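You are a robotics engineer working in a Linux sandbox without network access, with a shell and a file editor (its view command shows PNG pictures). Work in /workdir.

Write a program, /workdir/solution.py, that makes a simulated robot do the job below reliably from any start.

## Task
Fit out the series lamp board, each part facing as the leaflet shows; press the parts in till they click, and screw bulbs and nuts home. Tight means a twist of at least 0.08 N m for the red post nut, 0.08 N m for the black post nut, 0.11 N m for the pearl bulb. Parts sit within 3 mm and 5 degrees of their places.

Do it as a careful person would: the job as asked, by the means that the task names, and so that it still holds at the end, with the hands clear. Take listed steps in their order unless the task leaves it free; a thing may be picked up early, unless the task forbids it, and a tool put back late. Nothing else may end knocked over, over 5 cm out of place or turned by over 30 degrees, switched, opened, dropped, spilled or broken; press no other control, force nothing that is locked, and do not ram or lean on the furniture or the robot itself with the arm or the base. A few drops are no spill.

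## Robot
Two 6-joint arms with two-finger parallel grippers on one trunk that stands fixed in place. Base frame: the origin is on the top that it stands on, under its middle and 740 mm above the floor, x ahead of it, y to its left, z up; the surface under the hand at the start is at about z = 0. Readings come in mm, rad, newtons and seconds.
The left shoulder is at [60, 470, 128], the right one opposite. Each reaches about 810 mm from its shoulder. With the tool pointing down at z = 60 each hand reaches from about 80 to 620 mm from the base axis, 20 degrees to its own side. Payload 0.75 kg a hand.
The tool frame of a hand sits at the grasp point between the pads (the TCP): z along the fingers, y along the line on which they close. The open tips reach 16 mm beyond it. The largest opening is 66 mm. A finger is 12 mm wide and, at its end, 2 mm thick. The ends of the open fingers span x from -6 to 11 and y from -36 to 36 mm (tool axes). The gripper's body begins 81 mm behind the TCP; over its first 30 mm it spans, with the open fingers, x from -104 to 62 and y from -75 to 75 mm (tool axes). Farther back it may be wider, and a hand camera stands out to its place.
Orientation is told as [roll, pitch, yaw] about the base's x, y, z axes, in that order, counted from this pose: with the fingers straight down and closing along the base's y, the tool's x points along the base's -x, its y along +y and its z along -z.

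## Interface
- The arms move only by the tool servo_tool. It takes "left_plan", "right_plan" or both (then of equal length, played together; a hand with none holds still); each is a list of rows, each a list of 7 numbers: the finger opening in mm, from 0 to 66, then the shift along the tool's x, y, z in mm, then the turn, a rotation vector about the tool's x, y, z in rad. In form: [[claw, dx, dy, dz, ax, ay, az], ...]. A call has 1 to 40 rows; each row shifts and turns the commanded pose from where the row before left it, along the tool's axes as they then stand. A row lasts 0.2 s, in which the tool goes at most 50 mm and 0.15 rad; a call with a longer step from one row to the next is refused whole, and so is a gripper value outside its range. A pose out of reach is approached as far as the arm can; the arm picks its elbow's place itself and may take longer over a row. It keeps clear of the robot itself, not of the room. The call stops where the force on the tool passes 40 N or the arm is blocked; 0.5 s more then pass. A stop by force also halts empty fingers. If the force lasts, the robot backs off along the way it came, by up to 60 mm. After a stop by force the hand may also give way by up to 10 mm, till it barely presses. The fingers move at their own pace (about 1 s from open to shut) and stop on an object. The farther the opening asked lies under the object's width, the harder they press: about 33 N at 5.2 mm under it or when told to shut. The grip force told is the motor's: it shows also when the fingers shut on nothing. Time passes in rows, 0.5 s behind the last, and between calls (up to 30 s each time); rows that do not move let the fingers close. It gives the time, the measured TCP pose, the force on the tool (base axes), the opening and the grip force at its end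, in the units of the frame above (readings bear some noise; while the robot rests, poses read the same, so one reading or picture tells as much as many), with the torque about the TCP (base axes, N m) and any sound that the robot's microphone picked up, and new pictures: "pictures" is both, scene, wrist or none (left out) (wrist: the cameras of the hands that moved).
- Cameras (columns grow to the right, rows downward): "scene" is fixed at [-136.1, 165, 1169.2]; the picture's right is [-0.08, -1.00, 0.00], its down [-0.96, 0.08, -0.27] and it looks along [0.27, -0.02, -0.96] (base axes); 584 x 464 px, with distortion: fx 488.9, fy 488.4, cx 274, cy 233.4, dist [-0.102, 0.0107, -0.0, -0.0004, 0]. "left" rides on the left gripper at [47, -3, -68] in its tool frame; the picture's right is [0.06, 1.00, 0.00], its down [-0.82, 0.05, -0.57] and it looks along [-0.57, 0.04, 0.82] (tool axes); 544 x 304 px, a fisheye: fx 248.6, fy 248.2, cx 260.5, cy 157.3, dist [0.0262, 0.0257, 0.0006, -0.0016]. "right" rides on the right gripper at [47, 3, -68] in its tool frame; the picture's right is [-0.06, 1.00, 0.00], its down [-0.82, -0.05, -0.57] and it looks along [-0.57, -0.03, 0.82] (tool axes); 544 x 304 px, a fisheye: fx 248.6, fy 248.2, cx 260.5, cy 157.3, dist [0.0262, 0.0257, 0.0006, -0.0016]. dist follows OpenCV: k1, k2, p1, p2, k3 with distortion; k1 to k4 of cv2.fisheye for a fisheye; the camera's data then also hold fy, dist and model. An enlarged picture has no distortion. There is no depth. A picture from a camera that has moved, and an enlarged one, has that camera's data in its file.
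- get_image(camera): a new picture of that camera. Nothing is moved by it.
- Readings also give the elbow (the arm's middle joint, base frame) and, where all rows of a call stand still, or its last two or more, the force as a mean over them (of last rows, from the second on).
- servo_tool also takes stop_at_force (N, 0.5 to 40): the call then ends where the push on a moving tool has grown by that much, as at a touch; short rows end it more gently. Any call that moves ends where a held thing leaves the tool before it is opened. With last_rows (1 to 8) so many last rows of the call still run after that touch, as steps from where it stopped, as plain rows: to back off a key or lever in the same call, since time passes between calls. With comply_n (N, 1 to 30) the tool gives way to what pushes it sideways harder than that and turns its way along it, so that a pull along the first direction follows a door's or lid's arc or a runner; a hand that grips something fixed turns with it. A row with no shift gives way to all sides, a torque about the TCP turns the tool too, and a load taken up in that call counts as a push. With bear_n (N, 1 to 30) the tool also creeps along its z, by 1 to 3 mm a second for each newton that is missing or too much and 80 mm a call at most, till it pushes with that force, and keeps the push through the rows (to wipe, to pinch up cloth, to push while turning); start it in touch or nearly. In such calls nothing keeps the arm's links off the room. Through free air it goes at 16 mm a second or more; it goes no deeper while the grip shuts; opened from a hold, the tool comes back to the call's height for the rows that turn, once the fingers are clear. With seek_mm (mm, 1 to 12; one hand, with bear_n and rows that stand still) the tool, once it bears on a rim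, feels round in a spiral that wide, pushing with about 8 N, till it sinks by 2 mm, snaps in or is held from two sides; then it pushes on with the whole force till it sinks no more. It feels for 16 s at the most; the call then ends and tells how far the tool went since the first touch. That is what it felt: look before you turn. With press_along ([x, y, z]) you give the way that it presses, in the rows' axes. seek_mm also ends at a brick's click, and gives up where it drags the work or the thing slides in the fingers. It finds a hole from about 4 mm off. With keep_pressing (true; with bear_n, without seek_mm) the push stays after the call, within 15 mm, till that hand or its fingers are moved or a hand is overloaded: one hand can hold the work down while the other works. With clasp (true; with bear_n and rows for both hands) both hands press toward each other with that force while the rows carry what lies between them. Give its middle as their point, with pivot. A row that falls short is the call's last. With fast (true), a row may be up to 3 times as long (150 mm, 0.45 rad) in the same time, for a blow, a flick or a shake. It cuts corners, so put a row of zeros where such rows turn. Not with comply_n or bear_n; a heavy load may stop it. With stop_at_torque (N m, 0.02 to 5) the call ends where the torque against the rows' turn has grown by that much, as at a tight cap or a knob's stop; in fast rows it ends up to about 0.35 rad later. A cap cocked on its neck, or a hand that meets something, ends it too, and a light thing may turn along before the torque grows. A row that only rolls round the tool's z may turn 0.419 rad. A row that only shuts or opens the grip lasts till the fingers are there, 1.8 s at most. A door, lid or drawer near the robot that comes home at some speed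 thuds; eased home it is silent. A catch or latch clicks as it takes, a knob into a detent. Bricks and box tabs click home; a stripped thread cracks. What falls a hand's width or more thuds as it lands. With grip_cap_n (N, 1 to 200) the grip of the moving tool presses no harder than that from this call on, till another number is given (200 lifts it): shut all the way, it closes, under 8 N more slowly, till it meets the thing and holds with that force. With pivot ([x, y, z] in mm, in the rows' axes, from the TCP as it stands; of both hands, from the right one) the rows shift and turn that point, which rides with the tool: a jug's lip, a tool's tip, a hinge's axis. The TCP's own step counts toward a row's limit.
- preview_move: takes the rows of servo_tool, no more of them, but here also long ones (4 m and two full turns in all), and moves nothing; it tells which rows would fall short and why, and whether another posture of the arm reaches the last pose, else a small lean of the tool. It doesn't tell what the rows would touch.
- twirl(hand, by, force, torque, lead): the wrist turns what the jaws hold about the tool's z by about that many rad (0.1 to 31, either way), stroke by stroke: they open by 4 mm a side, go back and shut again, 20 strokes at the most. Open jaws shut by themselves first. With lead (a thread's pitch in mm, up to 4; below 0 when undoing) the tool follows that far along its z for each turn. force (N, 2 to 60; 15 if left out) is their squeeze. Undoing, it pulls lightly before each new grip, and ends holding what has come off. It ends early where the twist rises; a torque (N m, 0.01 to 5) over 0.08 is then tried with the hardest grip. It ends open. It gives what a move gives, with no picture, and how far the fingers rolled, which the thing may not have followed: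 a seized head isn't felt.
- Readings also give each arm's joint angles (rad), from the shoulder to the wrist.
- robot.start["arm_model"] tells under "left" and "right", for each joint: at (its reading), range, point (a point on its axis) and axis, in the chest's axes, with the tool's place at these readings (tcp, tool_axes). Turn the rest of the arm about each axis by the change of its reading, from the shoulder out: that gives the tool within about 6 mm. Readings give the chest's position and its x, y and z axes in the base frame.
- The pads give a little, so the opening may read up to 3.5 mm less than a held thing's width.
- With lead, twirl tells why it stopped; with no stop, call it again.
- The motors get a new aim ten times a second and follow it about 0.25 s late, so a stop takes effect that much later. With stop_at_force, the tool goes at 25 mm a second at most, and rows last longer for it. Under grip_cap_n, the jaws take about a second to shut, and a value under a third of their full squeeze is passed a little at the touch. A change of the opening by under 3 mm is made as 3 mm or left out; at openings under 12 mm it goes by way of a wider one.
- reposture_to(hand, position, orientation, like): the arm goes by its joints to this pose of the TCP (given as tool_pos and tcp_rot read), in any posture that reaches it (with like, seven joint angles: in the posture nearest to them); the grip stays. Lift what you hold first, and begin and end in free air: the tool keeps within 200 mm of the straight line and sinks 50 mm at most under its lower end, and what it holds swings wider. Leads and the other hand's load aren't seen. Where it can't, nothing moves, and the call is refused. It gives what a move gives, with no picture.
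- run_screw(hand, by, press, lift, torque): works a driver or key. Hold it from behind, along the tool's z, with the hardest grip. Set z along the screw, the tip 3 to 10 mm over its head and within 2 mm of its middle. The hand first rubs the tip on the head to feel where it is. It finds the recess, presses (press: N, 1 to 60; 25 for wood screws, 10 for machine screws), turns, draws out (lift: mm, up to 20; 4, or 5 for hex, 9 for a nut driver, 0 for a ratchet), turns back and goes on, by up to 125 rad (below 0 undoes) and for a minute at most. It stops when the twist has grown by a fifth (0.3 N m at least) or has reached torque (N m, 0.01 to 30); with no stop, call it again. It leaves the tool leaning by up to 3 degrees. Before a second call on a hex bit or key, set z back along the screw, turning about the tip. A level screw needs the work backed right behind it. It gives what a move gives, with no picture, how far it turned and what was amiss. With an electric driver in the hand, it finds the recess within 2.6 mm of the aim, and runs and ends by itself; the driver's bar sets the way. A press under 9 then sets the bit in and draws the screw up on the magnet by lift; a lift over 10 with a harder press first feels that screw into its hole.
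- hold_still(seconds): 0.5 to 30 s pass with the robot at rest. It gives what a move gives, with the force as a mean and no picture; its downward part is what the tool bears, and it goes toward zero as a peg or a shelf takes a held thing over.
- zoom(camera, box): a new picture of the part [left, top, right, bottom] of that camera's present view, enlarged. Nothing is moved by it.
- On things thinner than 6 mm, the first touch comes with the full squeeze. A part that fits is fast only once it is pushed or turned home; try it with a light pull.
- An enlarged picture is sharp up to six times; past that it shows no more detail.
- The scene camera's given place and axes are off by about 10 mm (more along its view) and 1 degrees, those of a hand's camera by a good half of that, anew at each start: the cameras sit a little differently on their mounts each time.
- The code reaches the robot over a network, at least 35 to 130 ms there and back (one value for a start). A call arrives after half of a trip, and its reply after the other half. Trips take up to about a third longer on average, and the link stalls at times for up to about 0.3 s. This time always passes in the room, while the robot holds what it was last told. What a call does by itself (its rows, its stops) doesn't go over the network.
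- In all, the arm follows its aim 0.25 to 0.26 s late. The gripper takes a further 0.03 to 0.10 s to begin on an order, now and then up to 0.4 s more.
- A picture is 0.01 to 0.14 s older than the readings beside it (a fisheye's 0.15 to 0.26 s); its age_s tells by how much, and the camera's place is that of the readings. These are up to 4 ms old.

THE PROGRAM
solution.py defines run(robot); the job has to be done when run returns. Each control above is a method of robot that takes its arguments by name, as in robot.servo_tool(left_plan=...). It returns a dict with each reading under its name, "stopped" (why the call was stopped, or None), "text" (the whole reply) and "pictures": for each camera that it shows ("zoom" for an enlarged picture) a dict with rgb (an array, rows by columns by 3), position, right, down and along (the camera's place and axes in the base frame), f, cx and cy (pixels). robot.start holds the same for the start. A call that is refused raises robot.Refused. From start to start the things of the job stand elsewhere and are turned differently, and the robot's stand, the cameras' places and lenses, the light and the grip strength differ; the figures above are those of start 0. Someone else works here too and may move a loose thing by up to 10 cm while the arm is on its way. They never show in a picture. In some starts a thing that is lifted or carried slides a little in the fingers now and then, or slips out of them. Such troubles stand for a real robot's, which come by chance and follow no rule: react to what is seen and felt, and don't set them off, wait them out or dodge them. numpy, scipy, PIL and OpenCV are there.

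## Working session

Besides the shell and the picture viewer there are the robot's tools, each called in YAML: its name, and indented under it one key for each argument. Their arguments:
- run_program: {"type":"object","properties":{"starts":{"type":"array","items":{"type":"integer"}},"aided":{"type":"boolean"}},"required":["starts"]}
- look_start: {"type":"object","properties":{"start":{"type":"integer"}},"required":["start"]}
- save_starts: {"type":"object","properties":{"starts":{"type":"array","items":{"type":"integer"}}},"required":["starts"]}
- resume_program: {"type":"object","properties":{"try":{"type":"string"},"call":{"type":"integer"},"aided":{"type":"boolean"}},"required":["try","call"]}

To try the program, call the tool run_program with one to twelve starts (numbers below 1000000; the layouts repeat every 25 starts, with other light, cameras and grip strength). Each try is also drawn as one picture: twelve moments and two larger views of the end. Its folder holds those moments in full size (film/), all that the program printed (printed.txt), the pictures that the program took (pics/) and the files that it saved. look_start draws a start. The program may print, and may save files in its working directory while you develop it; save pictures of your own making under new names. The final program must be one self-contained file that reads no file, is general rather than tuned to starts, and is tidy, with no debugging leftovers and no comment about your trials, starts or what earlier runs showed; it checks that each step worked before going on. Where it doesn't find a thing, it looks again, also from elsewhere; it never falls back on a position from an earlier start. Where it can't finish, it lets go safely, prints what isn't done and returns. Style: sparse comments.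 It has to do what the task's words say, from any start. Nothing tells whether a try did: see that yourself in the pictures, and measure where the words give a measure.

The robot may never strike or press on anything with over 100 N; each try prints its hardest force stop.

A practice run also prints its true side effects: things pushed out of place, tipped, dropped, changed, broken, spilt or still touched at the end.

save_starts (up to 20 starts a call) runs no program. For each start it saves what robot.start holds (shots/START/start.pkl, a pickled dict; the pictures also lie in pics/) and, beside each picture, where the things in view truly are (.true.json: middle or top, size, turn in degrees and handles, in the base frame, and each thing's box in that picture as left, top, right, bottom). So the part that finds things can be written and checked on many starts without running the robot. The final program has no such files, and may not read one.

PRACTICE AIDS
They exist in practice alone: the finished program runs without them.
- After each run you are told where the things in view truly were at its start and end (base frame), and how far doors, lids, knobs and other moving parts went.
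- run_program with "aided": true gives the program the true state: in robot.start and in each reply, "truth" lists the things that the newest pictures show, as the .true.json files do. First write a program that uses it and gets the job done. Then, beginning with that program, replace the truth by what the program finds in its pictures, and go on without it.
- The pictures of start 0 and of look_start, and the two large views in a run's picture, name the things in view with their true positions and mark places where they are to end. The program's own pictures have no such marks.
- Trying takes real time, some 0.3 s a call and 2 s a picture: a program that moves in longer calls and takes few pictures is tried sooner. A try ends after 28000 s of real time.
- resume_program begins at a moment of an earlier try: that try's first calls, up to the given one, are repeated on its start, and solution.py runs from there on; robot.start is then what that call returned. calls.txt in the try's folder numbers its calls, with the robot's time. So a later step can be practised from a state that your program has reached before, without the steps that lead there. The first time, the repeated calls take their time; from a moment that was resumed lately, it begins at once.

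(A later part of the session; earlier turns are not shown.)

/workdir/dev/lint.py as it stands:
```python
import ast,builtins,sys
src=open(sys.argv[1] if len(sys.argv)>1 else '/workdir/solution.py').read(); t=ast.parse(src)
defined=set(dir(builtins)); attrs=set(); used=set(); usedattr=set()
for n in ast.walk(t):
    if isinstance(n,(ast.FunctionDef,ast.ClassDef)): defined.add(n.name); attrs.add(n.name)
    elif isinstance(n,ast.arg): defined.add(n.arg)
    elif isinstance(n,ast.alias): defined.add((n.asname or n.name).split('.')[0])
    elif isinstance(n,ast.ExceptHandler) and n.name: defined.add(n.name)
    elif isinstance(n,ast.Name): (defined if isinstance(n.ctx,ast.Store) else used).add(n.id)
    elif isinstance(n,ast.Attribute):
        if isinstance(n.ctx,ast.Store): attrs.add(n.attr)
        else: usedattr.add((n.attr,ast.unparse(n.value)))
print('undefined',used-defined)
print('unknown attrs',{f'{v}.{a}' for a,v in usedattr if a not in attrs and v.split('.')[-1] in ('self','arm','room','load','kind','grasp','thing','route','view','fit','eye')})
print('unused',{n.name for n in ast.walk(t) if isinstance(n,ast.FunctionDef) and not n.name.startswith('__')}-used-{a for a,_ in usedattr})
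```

```bash
cd /workdir && python3 dev/strip.py; python3 dev/lint.py final.py; cp final.py solution.py; sed -n 1,700p final.py
```

```text
2409 lines; long: []
undefined set()
unknown attrs {'self.PRIOR'}
unused {'run'}
"""Fits out the series lamp board, guided by edge models of its parts in the camera pictures."""
import re
from contextlib import suppress
from functools import lru_cache
from itertools import product

import cv2
import numpy as np
from scipy import ndimage
from scipy.spatial import ConvexHull
from scipy.spatial.transform import Rotation

# Lengths are in mm, angles in rad, poses are 4 x 4 matrices.

UP = np.array([0.0, 0.0, 1.0])
DOWN_AXES = np.diag([-1.0, 1.0, -1.0])


def pose(p=(0, 0, 0), rot=None):
    T = np.eye(4)
    T[:3, 3] = p
    if rot is not None:
        T[:3, :3] = rot
    return T


def turn(w):
    return cv2.Rodrigues(np.asarray(w, float))[0]


def rotvec(rot):
    return Rotation.from_matrix(rot[:3, :3]).as_rotvec()


def flat(x, y, yaw=0.0, z=0.0):
    return pose((x, y, z), turn((0, 0, yaw)))


def shift(x=0.0, y=0.0, z=0.0):
    return pose((x, y, z))


def twist(v):
    return pose(v[:3], turn(v[3:6]))


def untwist(T):
    return np.r_[T[:3, 3], rotvec(T)]


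def inv(T):
    return pose(-T[:3, :3].T @ T[:3, 3], T[:3, :3].T)


def apply(T, points):
    return np.asarray(points, float) @ T[:3, :3].T + T[:3, 3]


def unit(v):
    return v / np.maximum(np.linalg.norm(v, axis=-1, keepdims=True), 1e-12)


def norm(v):
    return float(np.linalg.norm(v))


def wrap(a, period=2 * np.pi):
    return (a + period / 2) % period - period / 2


def yaw_of(T):
    return float(np.arctan2(T[1, 0], T[0, 0]))


def levelled(T, z=None):
    return flat(*T[:2, 3], yaw_of(T), T[2, 3] if z is None else z)


def tilt_of(T):
    return float(np.arccos(np.clip(abs(T[2, 2]), 0, 1)))


# ---------------------------------------------------------------- shapes

COLOURS = {
    "table": (118, 118, 110), "wood": (128, 84, 56), "pit": (75, 48, 32), "white": (222, 218, 210),
    "cream": (225, 215, 180), "red": (205, 50, 35), "black": (42, 42, 42), "teal": (68, 136, 142),
    "brass": (170, 130, 35), "steel": (150, 150, 150), "bore": (15, 15, 15), "well": (130, 112, 70),
    "beech": (165, 130, 70), "finger": (35, 34, 33), "shade": (45, 70, 72), "slate": (95, 98, 108),
}
MATERIAL = {name: i for i, name in enumerate(COLOURS)}
PALETTE = np.array(list(COLOURS.values()), float)


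def rect(w, l, z, x=0.0, y=0.0):
    return np.array([[x + a * w / 2, y + b * l / 2, z] for a, b in ((1, 1), (-1, 1), (-1, -1), (1, -1))], float)


def ring(d, z, x=0.0, y=0.0, n=28):
    a = np.arange(n) * 2 * np.pi / n
    r = d / 2 * (1 + np.pi ** 2 / (3 * n * n))
    return np.c_[x + r * np.cos(a), y + r * np.sin(a), np.full(n, float(z))]


class Solid:
    """A convex body lofted through rings of corners, lowest first; `lines` names the rings that show as edges."""

    def __init__(self, rings, material, lines=None, uprights=True, walls=None):
        V = self.rings = np.array(rings, float)
        self.material, self.uprights, self.walls = material, uprights, walls
        self.lines = range(len(V)) if lines is None else lines
        nxt = np.roll(V, -1, 1)
        sides = unit(np.cross(nxt[1:] - V[:-1], V[1:] - nxt[:-1]))
        caps = unit(np.cross(V[[0, -1]], nxt[[0, -1]]).sum(1)) * [[-1], [1]]
        self.normals = np.r_[sides.reshape(-1, 3), caps]
        self.offsets = (self.normals * np.r_[V[:-1].reshape(-1, 3), V[[0, -1], 0]]).sum(1)
        self.materials = np.array([MATERIAL[walls or material]] * (len(self.normals) - 1) + [MATERIAL[material]])
        self.centre = V.reshape(-1, 3).mean(0)
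        self.radius = np.linalg.norm(V - self.centre, axis=2).max() + 0.01
        n = V.shape[1]
        faces = np.r_[np.tile(caps[0], (1, n, 1)), sides, np.tile(caps[1], (1, n, 1))]
        edges = [np.c_[V[k], nxt[k], faces[k], faces[k + 1]] for k in self.lines]
        if uprights:
            edges += [np.c_[V[k], V[k + 1], np.roll(sides[k], 1, 0), sides[k]] for k in range(len(V) - 1)]
        self.edges = np.concatenate(edges) if edges else np.zeros((0, 12))

    def edged(self):
        return self if self.lines else Solid(self.rings, self.material)

    def moved(self, T):
        return Solid(apply(T, self.rings), self.material, self.lines, self.uprights, self.walls)


def box(w, l, z0, z1, material, x=0.0, y=0.0, **kw):
    return Solid([rect(w, l, z0, x, y), rect(w, l, z1, x, y)], material, **kw)


def cushion(w, l, z0, z1, radius, material):
    """A box with rounded edges."""
    arc = np.linspace(0, np.pi / 2, 6)
    a = (np.arange(4)[:, None] * np.pi / 2 + arc).ravel()
    core, out = np.repeat(rect(w - 2 * radius, l - 2 * radius, 0), len(arc), 0), np.c_[np.cos(a), np.sin(a), 0 * a]
    lower = [(radius * np.cos(t), z0 + radius * (1 - np.sin(t))) for t in arc[-2::-1]]
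    upper = [(radius * np.cos(t), z1 - radius * (1 - np.sin(t))) for t in arc[:-1]]
    return Solid([core + r * out + z * UP for r, z in lower + upper], material)


def drum(d, z0, z1, material, x=0.0, y=0.0, n=28, **kw):
    return Solid([ring(d, z0, x, y, n), ring(d, z1, x, y, n)], material, **kw)


def decal(corners, material, weight=1):
    return Solid([corners - 0.05 * UP, corners + 0.03 * UP], material, lines=[1] * weight, uprights=False)


class Shape:
    """Convex solids with points strung along their edges.

    `dimming` darkens the faces that don't look up; on a shape that `bears`, things may lie.
    """

    def __init__(self, solids, spacing=1.0, dimming=0.0, bears=False):
        self.solids, self.dimming, self.bears = solids, dimming, bears
        self.edges = np.concatenate([s.edges for s in solids])
        length = np.linalg.norm(self.edges[:, 3:6] - self.edges[:, :3], axis=1)
        count = np.where(length > 0.3, np.maximum(np.round(length / spacing), 1), 0).astype(int)
        self.edge = np.repeat(np.arange(len(count)), count)
        self.part = np.concatenate([(np.arange(c) + 0.5) / c for c in count if c])[:, None]
        e = self.edges[self.edge]
        self.points = e[:, :3] + self.part * (e[:, 3:6] - e[:, :3])
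        self.tangents = unit(e[:, 3:6] - e[:, :3])
        self.faces = e[:, 6:9], e[:, 9:12]
        self.smooth = (e[:, 6:9] * e[:, 9:12]).sum(1) > 0.93

    def cast(self, origin, rays):
        """Depth, material and normal where each ray first meets the shape."""
        depth = np.full(len(rays), np.inf)
        material = np.full(len(rays), -1)
        normal = np.zeros((len(rays), 3))
        for s in self.solids:
            c = s.centre - origin
            near = np.flatnonzero(c @ c - np.maximum(rays @ c, 0) ** 2 < s.radius ** 2)
            if not len(near):
                continue
            slope = rays[near] @ s.normals.T
            t = (s.offsets - s.normals @ origin) / np.where(np.abs(slope) < 1e-9, 1e-9, slope)
            enter = np.where(slope <= -1e-9, t, -np.inf)
            face = enter.argmax(1)
            t0 = enter[np.arange(len(near)), face]
            hit = (t0 < np.where(slope > -1e-9, t, np.inf).min(1)) & (t0 > 0) & (t0 < depth[near])
            k = near[hit]
            depth[k], material[k], normal[k] = t0[hit], s.materials[face[hit]], s.normals[face[hit]]
        return depth, material, normal


# ---------------------------------------------------------------- pictures and edge fitting

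NUDGE = np.array([0.05] * 3 + [0.001] * 3)


class View:
    """A picture with its lens; points are given in the camera's own axes."""

    def __init__(self, pic):
        self.rgb = np.ascontiguousarray(pic["rgb"])
        self.image = cv2.GaussianBlur(self.rgb.astype(np.float32), (0, 0), 0.7)
        self.size = np.array(self.rgb.shape[1::-1])
        self.f = np.array([pic["f"], pic.get("fy", pic["f"])], float)
        self.c = np.array([pic["cx"], pic["cy"]], float)
        self.dist = np.array(pic.get("dist", np.zeros(5)), float)
        self.fisheye = pic.get("model") == "fisheye"
        u, _, vt = np.linalg.svd(np.array([pic["right"], pic["down"], pic["along"]], float).T)
        self.told = pose(pic["position"], u @ vt)
        self.layers = {}

    def project(self, P):
        k = self.dist
        if self.fisheye:
            r = np.maximum(np.hypot(P[..., 0], P[..., 1]), 1e-9)
            a = np.arctan2(r, P[..., 2])
            b = a * a
            bent = a * (1 + b * (k[0] + b * (k[1] + b * (k[2] + b * k[3]))))
            return P[..., :2] * (bent / r)[..., None] * self.f + self.c
        xy = P[..., :2] / np.maximum(P[..., 2:], 1e-3)
        if k.any():
            x, y = xy[..., 0], xy[..., 1]
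            b = np.minimum(x * x + y * y, 1.5)
            g = 1 + b * (k[0] + b * (k[1] + b * k[4]))
            xy = np.stack([x * g + 2 * k[2] * x * y + k[3] * (b + 2 * x * x),
                           y * g + k[2] * (b + 2 * y * y) + 2 * k[3] * x * y], -1)
        return xy * self.f + self.c

    def rays(self, uv):
        K = np.array([[self.f[0], 0, self.c[0]], [0, self.f[1], self.c[1]], [0, 0, 1]])
        uv = np.asarray(uv, float).reshape(-1, 1, 2)
        if self.fisheye:
            xy = cv2.fisheye.undistortPoints(uv, K, self.dist[:4])
        else:
            xy = cv2.undistortPoints(uv, K, self.dist)
        return unit(np.c_[xy[:, 0], np.ones(len(uv))])

    def inside(self, uv, margin=3):
        return ((uv > margin) & (uv < self.size - 1 - margin)).all(-1)

    def sample(self, uv):
        uv = uv.astype(np.float32)
        return cv2.remap(self.image, uv[..., 0], uv[..., 1], cv2.INTER_LINEAR, borderMode=cv2.BORDER_REPLICATE)

    def slopes(self, grain):
        """The change of colour along columns and rows, in a picture `grain` times as coarse."""
        if grain not in self.layers:
            small = cv2.resize(self.image, None, fx=1 / grain, fy=1 / grain, interpolation=cv2.INTER_AREA)
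            small = cv2.GaussianBlur(small, (0, 0), 0.8)
            gain = np.sqrt(140 / (small.mean(2, keepdims=True) + 20))
            layer = np.concatenate(np.gradient(small, axis=(1, 0)), 2) * gain
            layer[[0, -1]] = layer[:, [0, -1]] = 0
            self.layers[grain] = layer
        return self.layers[grain]


class Outline:
    """The edge points of a shape that a view should show, with the change of colour across each.

    With no `ground` given, what lies behind the shape may be lighter or darker than it.
    """

    def __init__(self, view, shape, T, others=(), ground="table", limit=900):
        eye = inv(T)[:3, 3]
        sight = shape.points - eye
        a, b = ((sight * n).sum(1) < 0 for n in shape.faces)
        P = apply(T, shape.points)
        k = np.flatnonzero(np.where(shape.smooth, a != b, a | b) & (P[:, 2] > 10) & view.inside(view.project(P)))
        if len(k) > 2 * limit:
            k = k[np.linspace(0, len(k) - 1, 2 * limit).astype(int)]
        span = np.linalg.norm(sight[k], axis=1)
        across = np.cross(sight[k] / span[:, None], shape.tangents[k])
        step = unit(across) * np.maximum(0.2, 1.2 * span / view.f[0])[:, None]
        rays = unit(np.r_[sight[k] + step, sight[k] - step])
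        depth, material, normal = shape.cast(eye, rays)
        own = np.isfinite(depth)
        hidden = np.zeros(len(rays), bool)
        for other, To in others:
            rel = inv(To) @ T
            d, m, _ = other.cast(apply(rel, eye), rays @ rel[:3, :3].T)
            front = d < depth
            hidden |= d < np.tile(span, 2) - 1.0
            depth[front], material[front], own[front] = d[front], m[front], False
        either = (material < 0).reshape(2, -1).any(0) & (ground is None)
        material[material < 0] = MATERIAL[ground or "table"]
        depth = np.minimum(depth, 1e5).reshape(2, -1)
        material, normal = material.reshape(2, -1), normal.reshape(2, -1, 3)
        slack = 1.0 + 4 * np.linalg.norm(step, axis=1)
        seen = (depth.max(0) > span - slack) & (depth.min(0) > span - 3 * slack) & own.reshape(2, -1).any(0)
        seen &= ~hidden.reshape(2, -1).any(0) & (np.linalg.norm(across, axis=1) > 0.3)
        crease = (normal[0] * normal[1]).sum(1) < 0.85
        seen &= (material[0] != material[1]) | crease | (np.abs(depth[0] - depth[1]) > 2 * slack)
        self.index = k[seen]
        self.points, self.step = shape.points[self.index], step[seen]
        self.tangents = shape.tangents[self.index]
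        shade = shape.dimming * own.reshape(2, -1) * np.minimum(1 - normal @ (view.told[2, :3] @ T[:3, :3]), 1)
        colours = PALETTE[material] * (1 - shade[..., None])
        change = (colours[0] - colours[1])[seen]
        self.contrast = np.where(either[seen], 0.0, np.linalg.norm(change, axis=1))
        self.change = np.where(self.contrast[:, None] > 45, unit(change), 3 ** -0.5)
        self.trust = np.where((self.contrast > 45) | either[seen], 1.0, 0.35)

    def __len__(self):
        return len(self.index)

    def place(self, view, T):
        self.uv = view.project(apply(T, self.points))
        along = unit(view.project(apply(T, self.points + 0.1 * self.tangents)) - self.uv)
        normal = along[:, ::-1] * [1, -1]
        side = ((view.project(apply(T, self.points + self.step)) - self.uv) * normal).sum(1)
        self.normal = normal * np.where(side < 0, -1, 1)[:, None]
        return along

    def search(self, view, T, reach):
        """Looks across each edge point for the few likeliest edges within `reach` pixels."""
        along = self.place(view, T)
        s = np.arange(-int(reach) - 2, int(reach) + 3, dtype=float)
        line = self.uv[:, None] + s[:, None] * self.normal[:, None]
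        profile = sum(view.sample(line + t * along[:, None]) for t in (-1.5, 0, 1.5)) / 3
        level = (profile[:, 2:] + profile[:, :-2]).mean(2, keepdims=True) / 2
        grad = (profile[:, 2:] - profile[:, :-2]) / 2 * np.sqrt(140 / (level + 20))
        size = np.linalg.norm(grad, axis=2)
        agree = (grad * self.change[:, None]).sum(2)
        power = np.where(self.contrast[:, None] > 45, np.maximum(agree, 0.1 * size), size)
        power *= view.inside(line[:, 1:-1], 1)
        lo, mid, hi = power[:, :-2], power[:, 1:-1], power[:, 2:]
        peaks = np.where((mid > lo) & (mid >= hi), mid, 0)
        best = np.argsort(-peaks, 1)[:, :4]
        lo, mid, hi, peaks = (np.take_along_axis(v, best, 1) for v in (lo, mid, hi, peaks))
        self.offset = s[2:-2][best] + np.clip(0.5 * (lo - hi) / np.minimum(lo - 2 * mid + hi, -1e-6), -0.5, 0.5)
        knee = 4 + self.contrast[:, None] / 16
        self.strength = peaks ** 2 / (peaks ** 2 + knee ** 2)

    def misfit(self, moved, blur):
        """Soft match of the points, shifted by `moved` pixels: the offsets still to go and their weights."""
        r = self.offset - moved[:, None]
        w = self.strength * np.exp(-0.5 * (r / blur) ** 2)
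        total = w.sum(1)
        return (w * r).sum(1) / np.maximum(total, 1e-9), self.trust * total / (total + 0.25)

    def moved(self, view, T):
        return ((view.project(apply(T, self.points)) - self.uv) * self.normal).sum(1)

    def support(self, view, T, blur=1.2):
        r = self.offset - self.moved(view, T)[:, None]
        return (self.strength * np.exp(-0.5 * (r / blur) ** 2)).max(1)
< truncated lines 355-407 >
...e(line.contrast[k, None, None] > 45, np.maximum(power, 0), power) ** 2
    total = np.tensordot(line.trust[k], power / (power + (4 + line.contrast[k, None, None] / 16) ** 2), 1)
    total /= line.trust[k].sum()
    v, u = np.nonzero((total == ndimage.maximum_filter(total, 3)) & (total >= 0.6 * total.max()))
    best = np.argsort(-total[v, u])[:count]
    return [(total[v[i], u[i]], steps[[u[i], v[i]]] * float(grain)) for i in best], grain


def shifted(view, line, T, pixels, spread, about):
    """The least unlikely change of the pose T that moves its outline by so many pixels."""
    C = pose(about)
    points = line.points[::max(1, len(line) // 40)]
    uv = view.project(apply(T, points))
    J = np.stack([(view.project(apply(T @ C @ twist(d) @ inv(C), points)) - uv).ravel() for d in np.diag(NUDGE)], 1)
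    J = J / NUDGE * spread
    loose = len(points) * (1 + 0.05 * norm(pixels)) ** 2
    x = np.linalg.solve(J.T @ J + loose * np.eye(6), J.T @ np.tile(pixels, len(points)))
    return T @ C @ twist(x * spread) @ inv(C)


def find_pose(view, shape, T, spread, reach, others=(), ground="table", about=(0, 0, 0), count=3):
    """Like fit_pose, from a guess that may be `reach` pixels off."""
    line = Outline(view, shape, T, others, ground, 200)
    if len(line) < 12:
        return Fit(T)
    shifts, grain = likely_shifts(view, line, T, reach, count)
    best = Fit(T)
    for _, pixels in shifts:
        start = shifted(view, line, T, pixels, spread, about)
        fit = fit_pose(view, shape, start, spread, max(4.0 * grain, 0.3 * reach), T, others, ground, about)
        if fit.score > best.score:
            best = fit
        if best.score > 0.68:
            break
    return best


# ---------------------------------------------------------------- the board, its parts and the fingers

TOP = 48.0


def board_solids():
    S = [box(360, 200, 0, TOP, "wood", lines=[1], uprights=False), decal(rect(110.2, 40.2, TOP, 110, -62), "cream")]
    S += [decal(rect(19.6, 34.6, TOP, x, -62), "pit") for x in (-135, -107, -79, -51)]
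    S += [decal(rect(41.6, 34.6, TOP, -12, -62), "pit"), decal(ring(42.5, TOP, 68, 63), "pit"),
          decal(rect(38.6, 38.6, TOP, 138, 63), "pit")]
    for x in (-140, -70, 0):
        S += [drum(52, TOP, 55.6, "cream", x, 63), drum(38, 55.6, 76, "cream", x, 63, lines=[1]),
              decal(ring(26.6, 76, x, 63), "well")]
    for x in (-135, -60):
        S += [box(53.7, 25.7, TOP, 59.7, "white", x, 4), decal(rect(34.6, 12.6, 59.7, x, 4), "pit")]
    S += [drum(5, TOP, 58, "steel", 20, 4, 12, lines=[], uprights=False)]
    S += [decal(ring(2.4, TOP, 20 + 19 * np.sin(a), 4 + 19 * np.cos(a), 10), "white") for a in 0.698 * np.arange(4)]
    for x, colour in ((85, "red"), (140, "black")):
        stud = [ring(d, z, x, 4, 12) for d, z in ((6, 53), (6, 63), (4, 65))]
        S += [drum(21, TOP, 53, colour, x, 4), Solid(stud, "brass", lines=[0, 2])]
    return S


def module_solids(extra=0.0):
    body = [rect(22 + extra, 39.9, 12.5), rect(22 + extra, 39.9, 21.9), rect(19.5 + extra, 37.7, 24)]
    return [box(19 + extra, 34, 0, 11, "slate", lines=[], uprights=False), box(26 + extra, 46, 11, 12.5, "white"),
            Solid(body, "white")]


def switch_solids():
    def sloped(corners):
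        return corners + np.outer(26.05 + 0.113 * corners[:, 1], UP)

    return module_solids() + [Solid([rect(16, 31.4, 23), sloped(rect(16, 31.4, 0))], "white", lines=[1]),
                              Solid([sloped(rect(8, 3.7, z, 0, 11.65)) for z in (-0.1, 0.25)], "red", [1], False)]


def socket_solids():
    holes = ((7.1, 0, 10.5), (5.4, 9.5, -9), (5.4, -9.5, -9))
    return module_solids(22) + [decal(ring(d, 24, x, y, 16), "bore") for d, x, y in holes]


def cover_solids():
    ends = [-92.0] + [x + s * 11.3 for x in (-67, -39, -11, 17) for s in (-1, 1)] + [33.7, 78.3, 92.0]
    bars = [(184, 8.7, 0, s * 24.65) for s in (1, -1)]
    bars += [(b - a, 40.6, (a + b) / 2, 0) for a, b in zip(ends[::2], ends[1::2])]
    return [box(w, l, 0, 9, "teal", x, y, lines=[1], uprights=False, walls="shade") for w, l, x, y in bars]


def voltmeter_solids():
    return [drum(42, 0, 12, "black", lines=[], uprights=False),
            Solid([ring(50.4, 12), ring(50.4, 23.9), ring(48.3, 25.2)], "black"),
            decal(ring(43.8, 25.2, n=40), "cream"), box(26, 7.8, 25.2, 25.9, "black", 0, -11.8)]


def ammeter_solids():
    return [box(38, 38, 0, 12, "black", lines=[], uprights=False), box(47.8, 47.8, 11.8, 25.3, "black"),
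            decal(rect(42.8, 42.8, 26), "cream"), decal(rect(25.5, 7.8, 26.15, 0, -11.4), "black")]


def bore_below(d):
    return decal(ring(d, 0, n=16), "bore", 2).moved(pose(rot=DOWN_AXES))


def knob_solids():
    return [drum(26, 0, 10.5, "black", walls="shade"), Solid([ring(26, 10.5), ring(23, 18.1)], "black", lines=[1]),
            decal(rect(2.2, 9.5, 18.4, 0, 6.6), "white", 3), bore_below(5.6)]


def fuse_solids():
    return [box(34, 12, 0, 9, "brass", lines=[], uprights=False), cushion(46, 18, 8.6, 15, 1.3, "white"),
            cushion(36, 14, 14.7, 28.8, 2.05, "white")]


def rack_solids():
    return [box(220, 50, 0, 20, "beech")] + [decal(ring(28.6, 20, x), "pit") for x in (-75, 0, 75)]


def bulb_solids():
    globe = [ring(44.4 * np.cos(a), 52.7 + 22.2 * np.sin(a)) for a in np.radians(np.linspace(-42, 86, 11))]
    return [Solid([ring(22, 0), ring(24.6, 2), ring(24.6, 23.6)], "steel", lines=[0, 1]),
            Solid([ring(25.8, 23.6), ring(32.5, 37.8)], "white", lines=[0]), Solid(globe, "white", lines=range(1, 11))]


def nut_solids(colour):
    return [drum(16.8, 0, 18, colour), decal(ring(6.4, 18, n=16), "bore", 2), bore_below(6.4)]


def finger_solids(opening):
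    sections = ((35.8, 17.3, -30, -0.7, 13.25), (10, 1.55, 16, 3, 0.68))
    fingers = [Solid([rect(w, l, z, x, s * (opening / 2 + y)) for w, l, z, x, y in sections], "finger", lines=[1])
               for s in (1, -1)]
    return fingers + [box(137, 145, -34, -30, "finger", -51.5, s * (opening / 2 + 77.5), lines=[], uprights=False)
                      for s in (1, -1)]


def resting_faces(solids, middle):
    """The outward normals of the faces on which a body can lie."""
    corners = np.concatenate([s.rings.reshape(-1, 3) for s in solids if np.ptp(s.rings[..., 2]) > 1])
    hull = ConvexHull(corners)
    a, b, c = np.moveaxis(corners[hull.simplices], 1, 0)
    normals, offsets = hull.equations[:, :3], hull.equations[:, 3]
    feet = middle - normals * (normals @ middle + offsets)[:, None]
    area = np.linalg.norm(np.cross(b - a, c - a), axis=1)
    width = area / np.linalg.norm([b - a, c - b, a - c], axis=2).max(0)
    return normals[((feet @ normals.T + offsets).max(1) < 0.8) & (area > 24) & (width > 1.7)]


class Kind:
    """A sort of thing, the ways to hold it, and its places on the board.

    It looks the same after a turn by `period` (0: any turn), and no tilt beyond `upset` has to be told apart.
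    Its bottom meets the board at the height `entry`, sinks freely to `rest` and is home at `seat`.
    A grip is (turn, width, height of the contact, length of finger beyond the contact);
    a thread is (pitch, turns from end to end, twist that counts as tight in N m).
    """

    def __init__(self, name, solids, hue, period=2 * np.pi, grips=(), places=(), entry=TOP, seat=TOP, thread=None,
                 upset=np.pi):
        self.name, self.hue, self.period, self.grips, self.places = name, hue, period, grips, places
        self.entry, self.seat, self.thread, self.upset = entry, seat, thread, upset
        self.rest = seat + (thread[0] * thread[1] if thread else 2.0)
        self.vertices = np.concatenate([s.rings.reshape(-1, 3) for s in solids])
        self.size = np.r_[2 * np.abs(self.vertices[:, :2]).max(0), self.vertices[:, 2].max()]
        self.middle = UP * self.size[2] / 2
        self.round = len(solids[0].rings[0]) > 4
        spacing = float(np.clip(self.size.max() / 55, 0.4, 1.5))
        self.shape, self.whole = Shape(solids, spacing), Shape([s.edged() for s in solids], spacing, 0.45)
        self.corners = np.r_[rect(*self.size[:2], 0), rect(*self.size)]
        self.hover = 6.0 if self.size[0] > 100 else 3.0
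        self.rests = resting_faces(solids, self.middle)
        self.tipping = np.arctan2(np.ptp(solids[0].rings[0, :, :2], axis=0).min(), 1.1 * self.size[2])

    def yaws(self, step):
        return np.arange(0, max(self.period - 1e-6, 1e-6), step)

    def falls(self):
        """The turns in which it may lie after a fall."""
        ways = np.arange(0, self.period or 1, np.pi / 2)
        tilts = [turn((t, 0, 0)) @ turn((0, 0, way)) for t in (0, 0.6, 1.2, 1.7, 2.4, np.pi) if t <= self.upset
                 for way in (ways if 0 < t < np.pi else ways[:1])]
        return [turn((0, 0, yaw)) @ tilt for tilt in tilts for yaw in np.arange(24) * np.pi / 12]

    def lowest(self, T):
        return float((self.vertices @ T[2, :3]).min() + T[2, 3])

    def lying(self, rot, x, y, floor):
        """Its pose when turned by `rot`, with its middle over (x, y) and its lowest point on the level `floor`."""
        middle = rot @ self.middle
        return pose((x - middle[0], y - middle[1], floor - self.lowest(pose(rot=rot))), rot)

    def lookalike_turns(self):
        """The turns after which only its marks tell a difference."""
        return [] if self.round else self.yaws(np.pi / 2 if abs(self.size[0] - self.size[1]) < 5 else np.pi)[1:]


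def square_grips(across_y, across_x, height):
    return [(k * np.pi / 2, across_x if k % 2 else across_y, height, 4.0) for k in range(4)]


def round_grips(width, height, depth, count=16):
    return [(k * 2 * np.pi / count, width, height, depth) for k in range(count)]


SWITCH = Kind("switch module", switch_solids(), "light", grips=square_grips(40, 22, 18.5),
              places=[(-135, -62), (-107, -62), (-79, -62)], seat=37)
PILOT = Kind("pilot lamp module", module_solids() + [box(16.8, 32.8, 24, 25.3, "red")], "light", np.pi,
             square_grips(40, 22, 18.5), [(-51, -62)], seat=37)
SOCKET = Kind("three-pin module", socket_solids(), "light", grips=square_grips(40, 44, 18.5), places=[(-12, -62)],
              seat=37)
COVER = Kind("cover plate", cover_solids(), "teal", grips=[(0, 58, 5.5, 3), (np.pi, 58, 5.5, 3)],
             places=[(-68, -62)], entry=61, upset=0)
VOLTMETER = Kind("voltmeter", voltmeter_solids(), "light", grips=round_grips(50.4, 19, 4.5), places=[(68, 63)], seat=36)
AMMETER = Kind("ammeter", ammeter_solids(), "light", grips=square_grips(48, 48, 19), places=[(138, 63)], seat=36)
KNOB = Kind("knob", knob_solids(), "dark", grips=round_grips(26, 7.5, 4), places=[(20, 4)], entry=58, seat=48)
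FUSE = Kind("fuse carrier", fuse_solids(), "light", np.pi, square_grips(14, 36, 21.5), [(-135, 4), (-60, 4)],
            entry=60, seat=51)
RED_NUT, BLACK_NUT = (Kind(colour + " nut", nut_solids(colour), hue, 0, round_grips(16.8, 10, 5), [(x, 4)],
                           entry=65, seat=53, thread=(1.0, 6, 0.08), upset=1.7)
                      for colour, hue, x in (("red", "red", 85), ("black", "dark", 140)))
BULB = Kind("bulb", bulb_solids(), "light", 0, round_grips(44, 52.5, 14) + round_grips(44, 52.5, 26),
            [(-70, 63), (-140, 63), (0, 63)], entry=76, seat=56.5, thread=(3.6, 2.5, 0.11))
RACK = Kind("rack", rack_solids(), "yellow", np.pi)

STEPS = [[SWITCH, PILOT, SOCKET], [COVER], [VOLTMETER, AMMETER], [KNOB, FUSE], [RED_NUT, BLACK_NUT], [BULB]]
KINDS = [kind for step in STEPS for kind in step] + [RACK]
FOOT = Shape([drum(211, 0, 10, "black", n=8).moved(flat(0, 0, np.pi / 8)), drum(130, 10, 76, "black")], 8.0)
MAST = Shape([drum(104, 0, 70, "steel")], 8.0)
LEAFLET = Shape([box(1, 420, 0, 297, "white").moved(twist([0, 0, 0, 0, np.pi / 6, 0]))], 8.0)


# ---------------------------------------------------------------- arm geometry

UPPER_ARM, FOREARM, HAND = np.array([60.0, 0.0, 300.0]), 300.0, 200.0
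JOINT_RANGE = np.array([[-3.054, 3.054], [-1.815, 1.221], [0.035, 3.106],
                        [-3.054, 3.054], [-1.832, 2.199], [-3.054, 3.054]])


class Chain:
    """The nominal kinematics of one arm."""

    def __init__(self, side):
        self.sign = 1.0 if side == "right" else -1.0
        self.shoulder = np.array([60.0, -470.0 * self.sign, 128.0])

    def frames(self, q):
        s = self.sign
        T, out = pose(self.shoulder), []
        links = ((0, 0, 0), (0, 0, 0), UPPER_ARM, (0, 0, FOREARM), (0, 0, 0), (0, 0, 0))
        for link, axis, a in zip(links, ((0, 0, s), (0, 1, 0), (0, 1, 0), (0, 0, s), (0, 1, 0), (0, 0, s)), q):
            T = T @ pose(link, turn(np.array(axis) * a))
            out.append(T)
        return out + [T @ shift(z=HAND)]

    def forward(self, q):
        return self.frames(q)[-1]

    def inverse(self, T):
        """Joint angles with the elbow up; for a pose out of reach the arm is stretched toward it."""
        w = T[:3, 3] - HAND * T[:3, 2] - self.shoulder
        a, b = norm(UPPER_ARM), FOREARM
        d = np.clip(norm(w), 30, a + b - 1e-3)
        heading, lean = np.arctan2(w[1], w[0]), np.arctan2(np.hypot(w[0], w[1]), w[2])
        q2 = lean - np.arccos((a * a + d * d - b * b) / (2 * a * d)) - np.arctan2(UPPER_ARM[0], UPPER_ARM[2])
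        fore = lean + np.arccos((b * b + d * d - a * a) / (2 * b * d))
        M = (turn((0, 0, heading)) @ turn((0, fore, 0))).T @ T[:3, :3]
        s = self.sign
        return np.array([s * heading, q2, fore - q2, s * np.arctan2(M[1, 2], M[0, 2]),
                         np.arccos(np.clip(M[2, 2], -1, 1)), s * np.arctan2(M[2, 1], -M[2, 0])])


def gravity_torques(frames):
    """Rough torques of the arm's weight about its second to fifth joints (N m)."""
    masses = ((1, (30, 0, 150), 1.0), (2, (0, 0, 150), 0.8), (4, (0, 0, 80), 0.8))
    torques = []
    for j, axis in ((1, 1), (2, 1), (3, 2), (4, 1)):
        lever = sum(m * (apply(frames[k], c) - frames[j][:3, 3]) for k, c, m in masses if k >= min(j, 4))
        torques.append(0.00981 * (lever[0] * frames[j][1, axis] - lever[1] * frames[j][0, axis]))
    return np.array(torques)


class Calibration:
    """Where a hand and its camera truly are for a reading, learnt from sightings of the board and the fingers."""

    # Spreads of the joint offsets, the camera's mount, the arm's base and the sag of four joints.
    PRIOR = np.r_[0.01, 0.03, 0.03, [0.04] * 3, 6, 5, 8, [0.008] * 3, 30, 30, 2, 0.004, 0.004, 0.04, [0.002] * 4]

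    def __init__(self, chain, mount):
        self.chain, self.told_mount = chain, mount
        self.x = np.zeros(len(self.PRIOR))
        self.sightings = []

    def mount(self, x=None):
        x = self.x if x is None else x
        return pose(self.told_mount[:3, 3] + x[6:9], turn(x[9:12]) @ self.told_mount[:3, :3])

    def tool(self, q, x=None):
        x = self.x if x is None else x
        bent = q + x[:6]
        bent[1:5] += x[18:] * gravity_torques(self.chain.frames(q))
        return self.base(x) @ self.chain.forward(bent)
```

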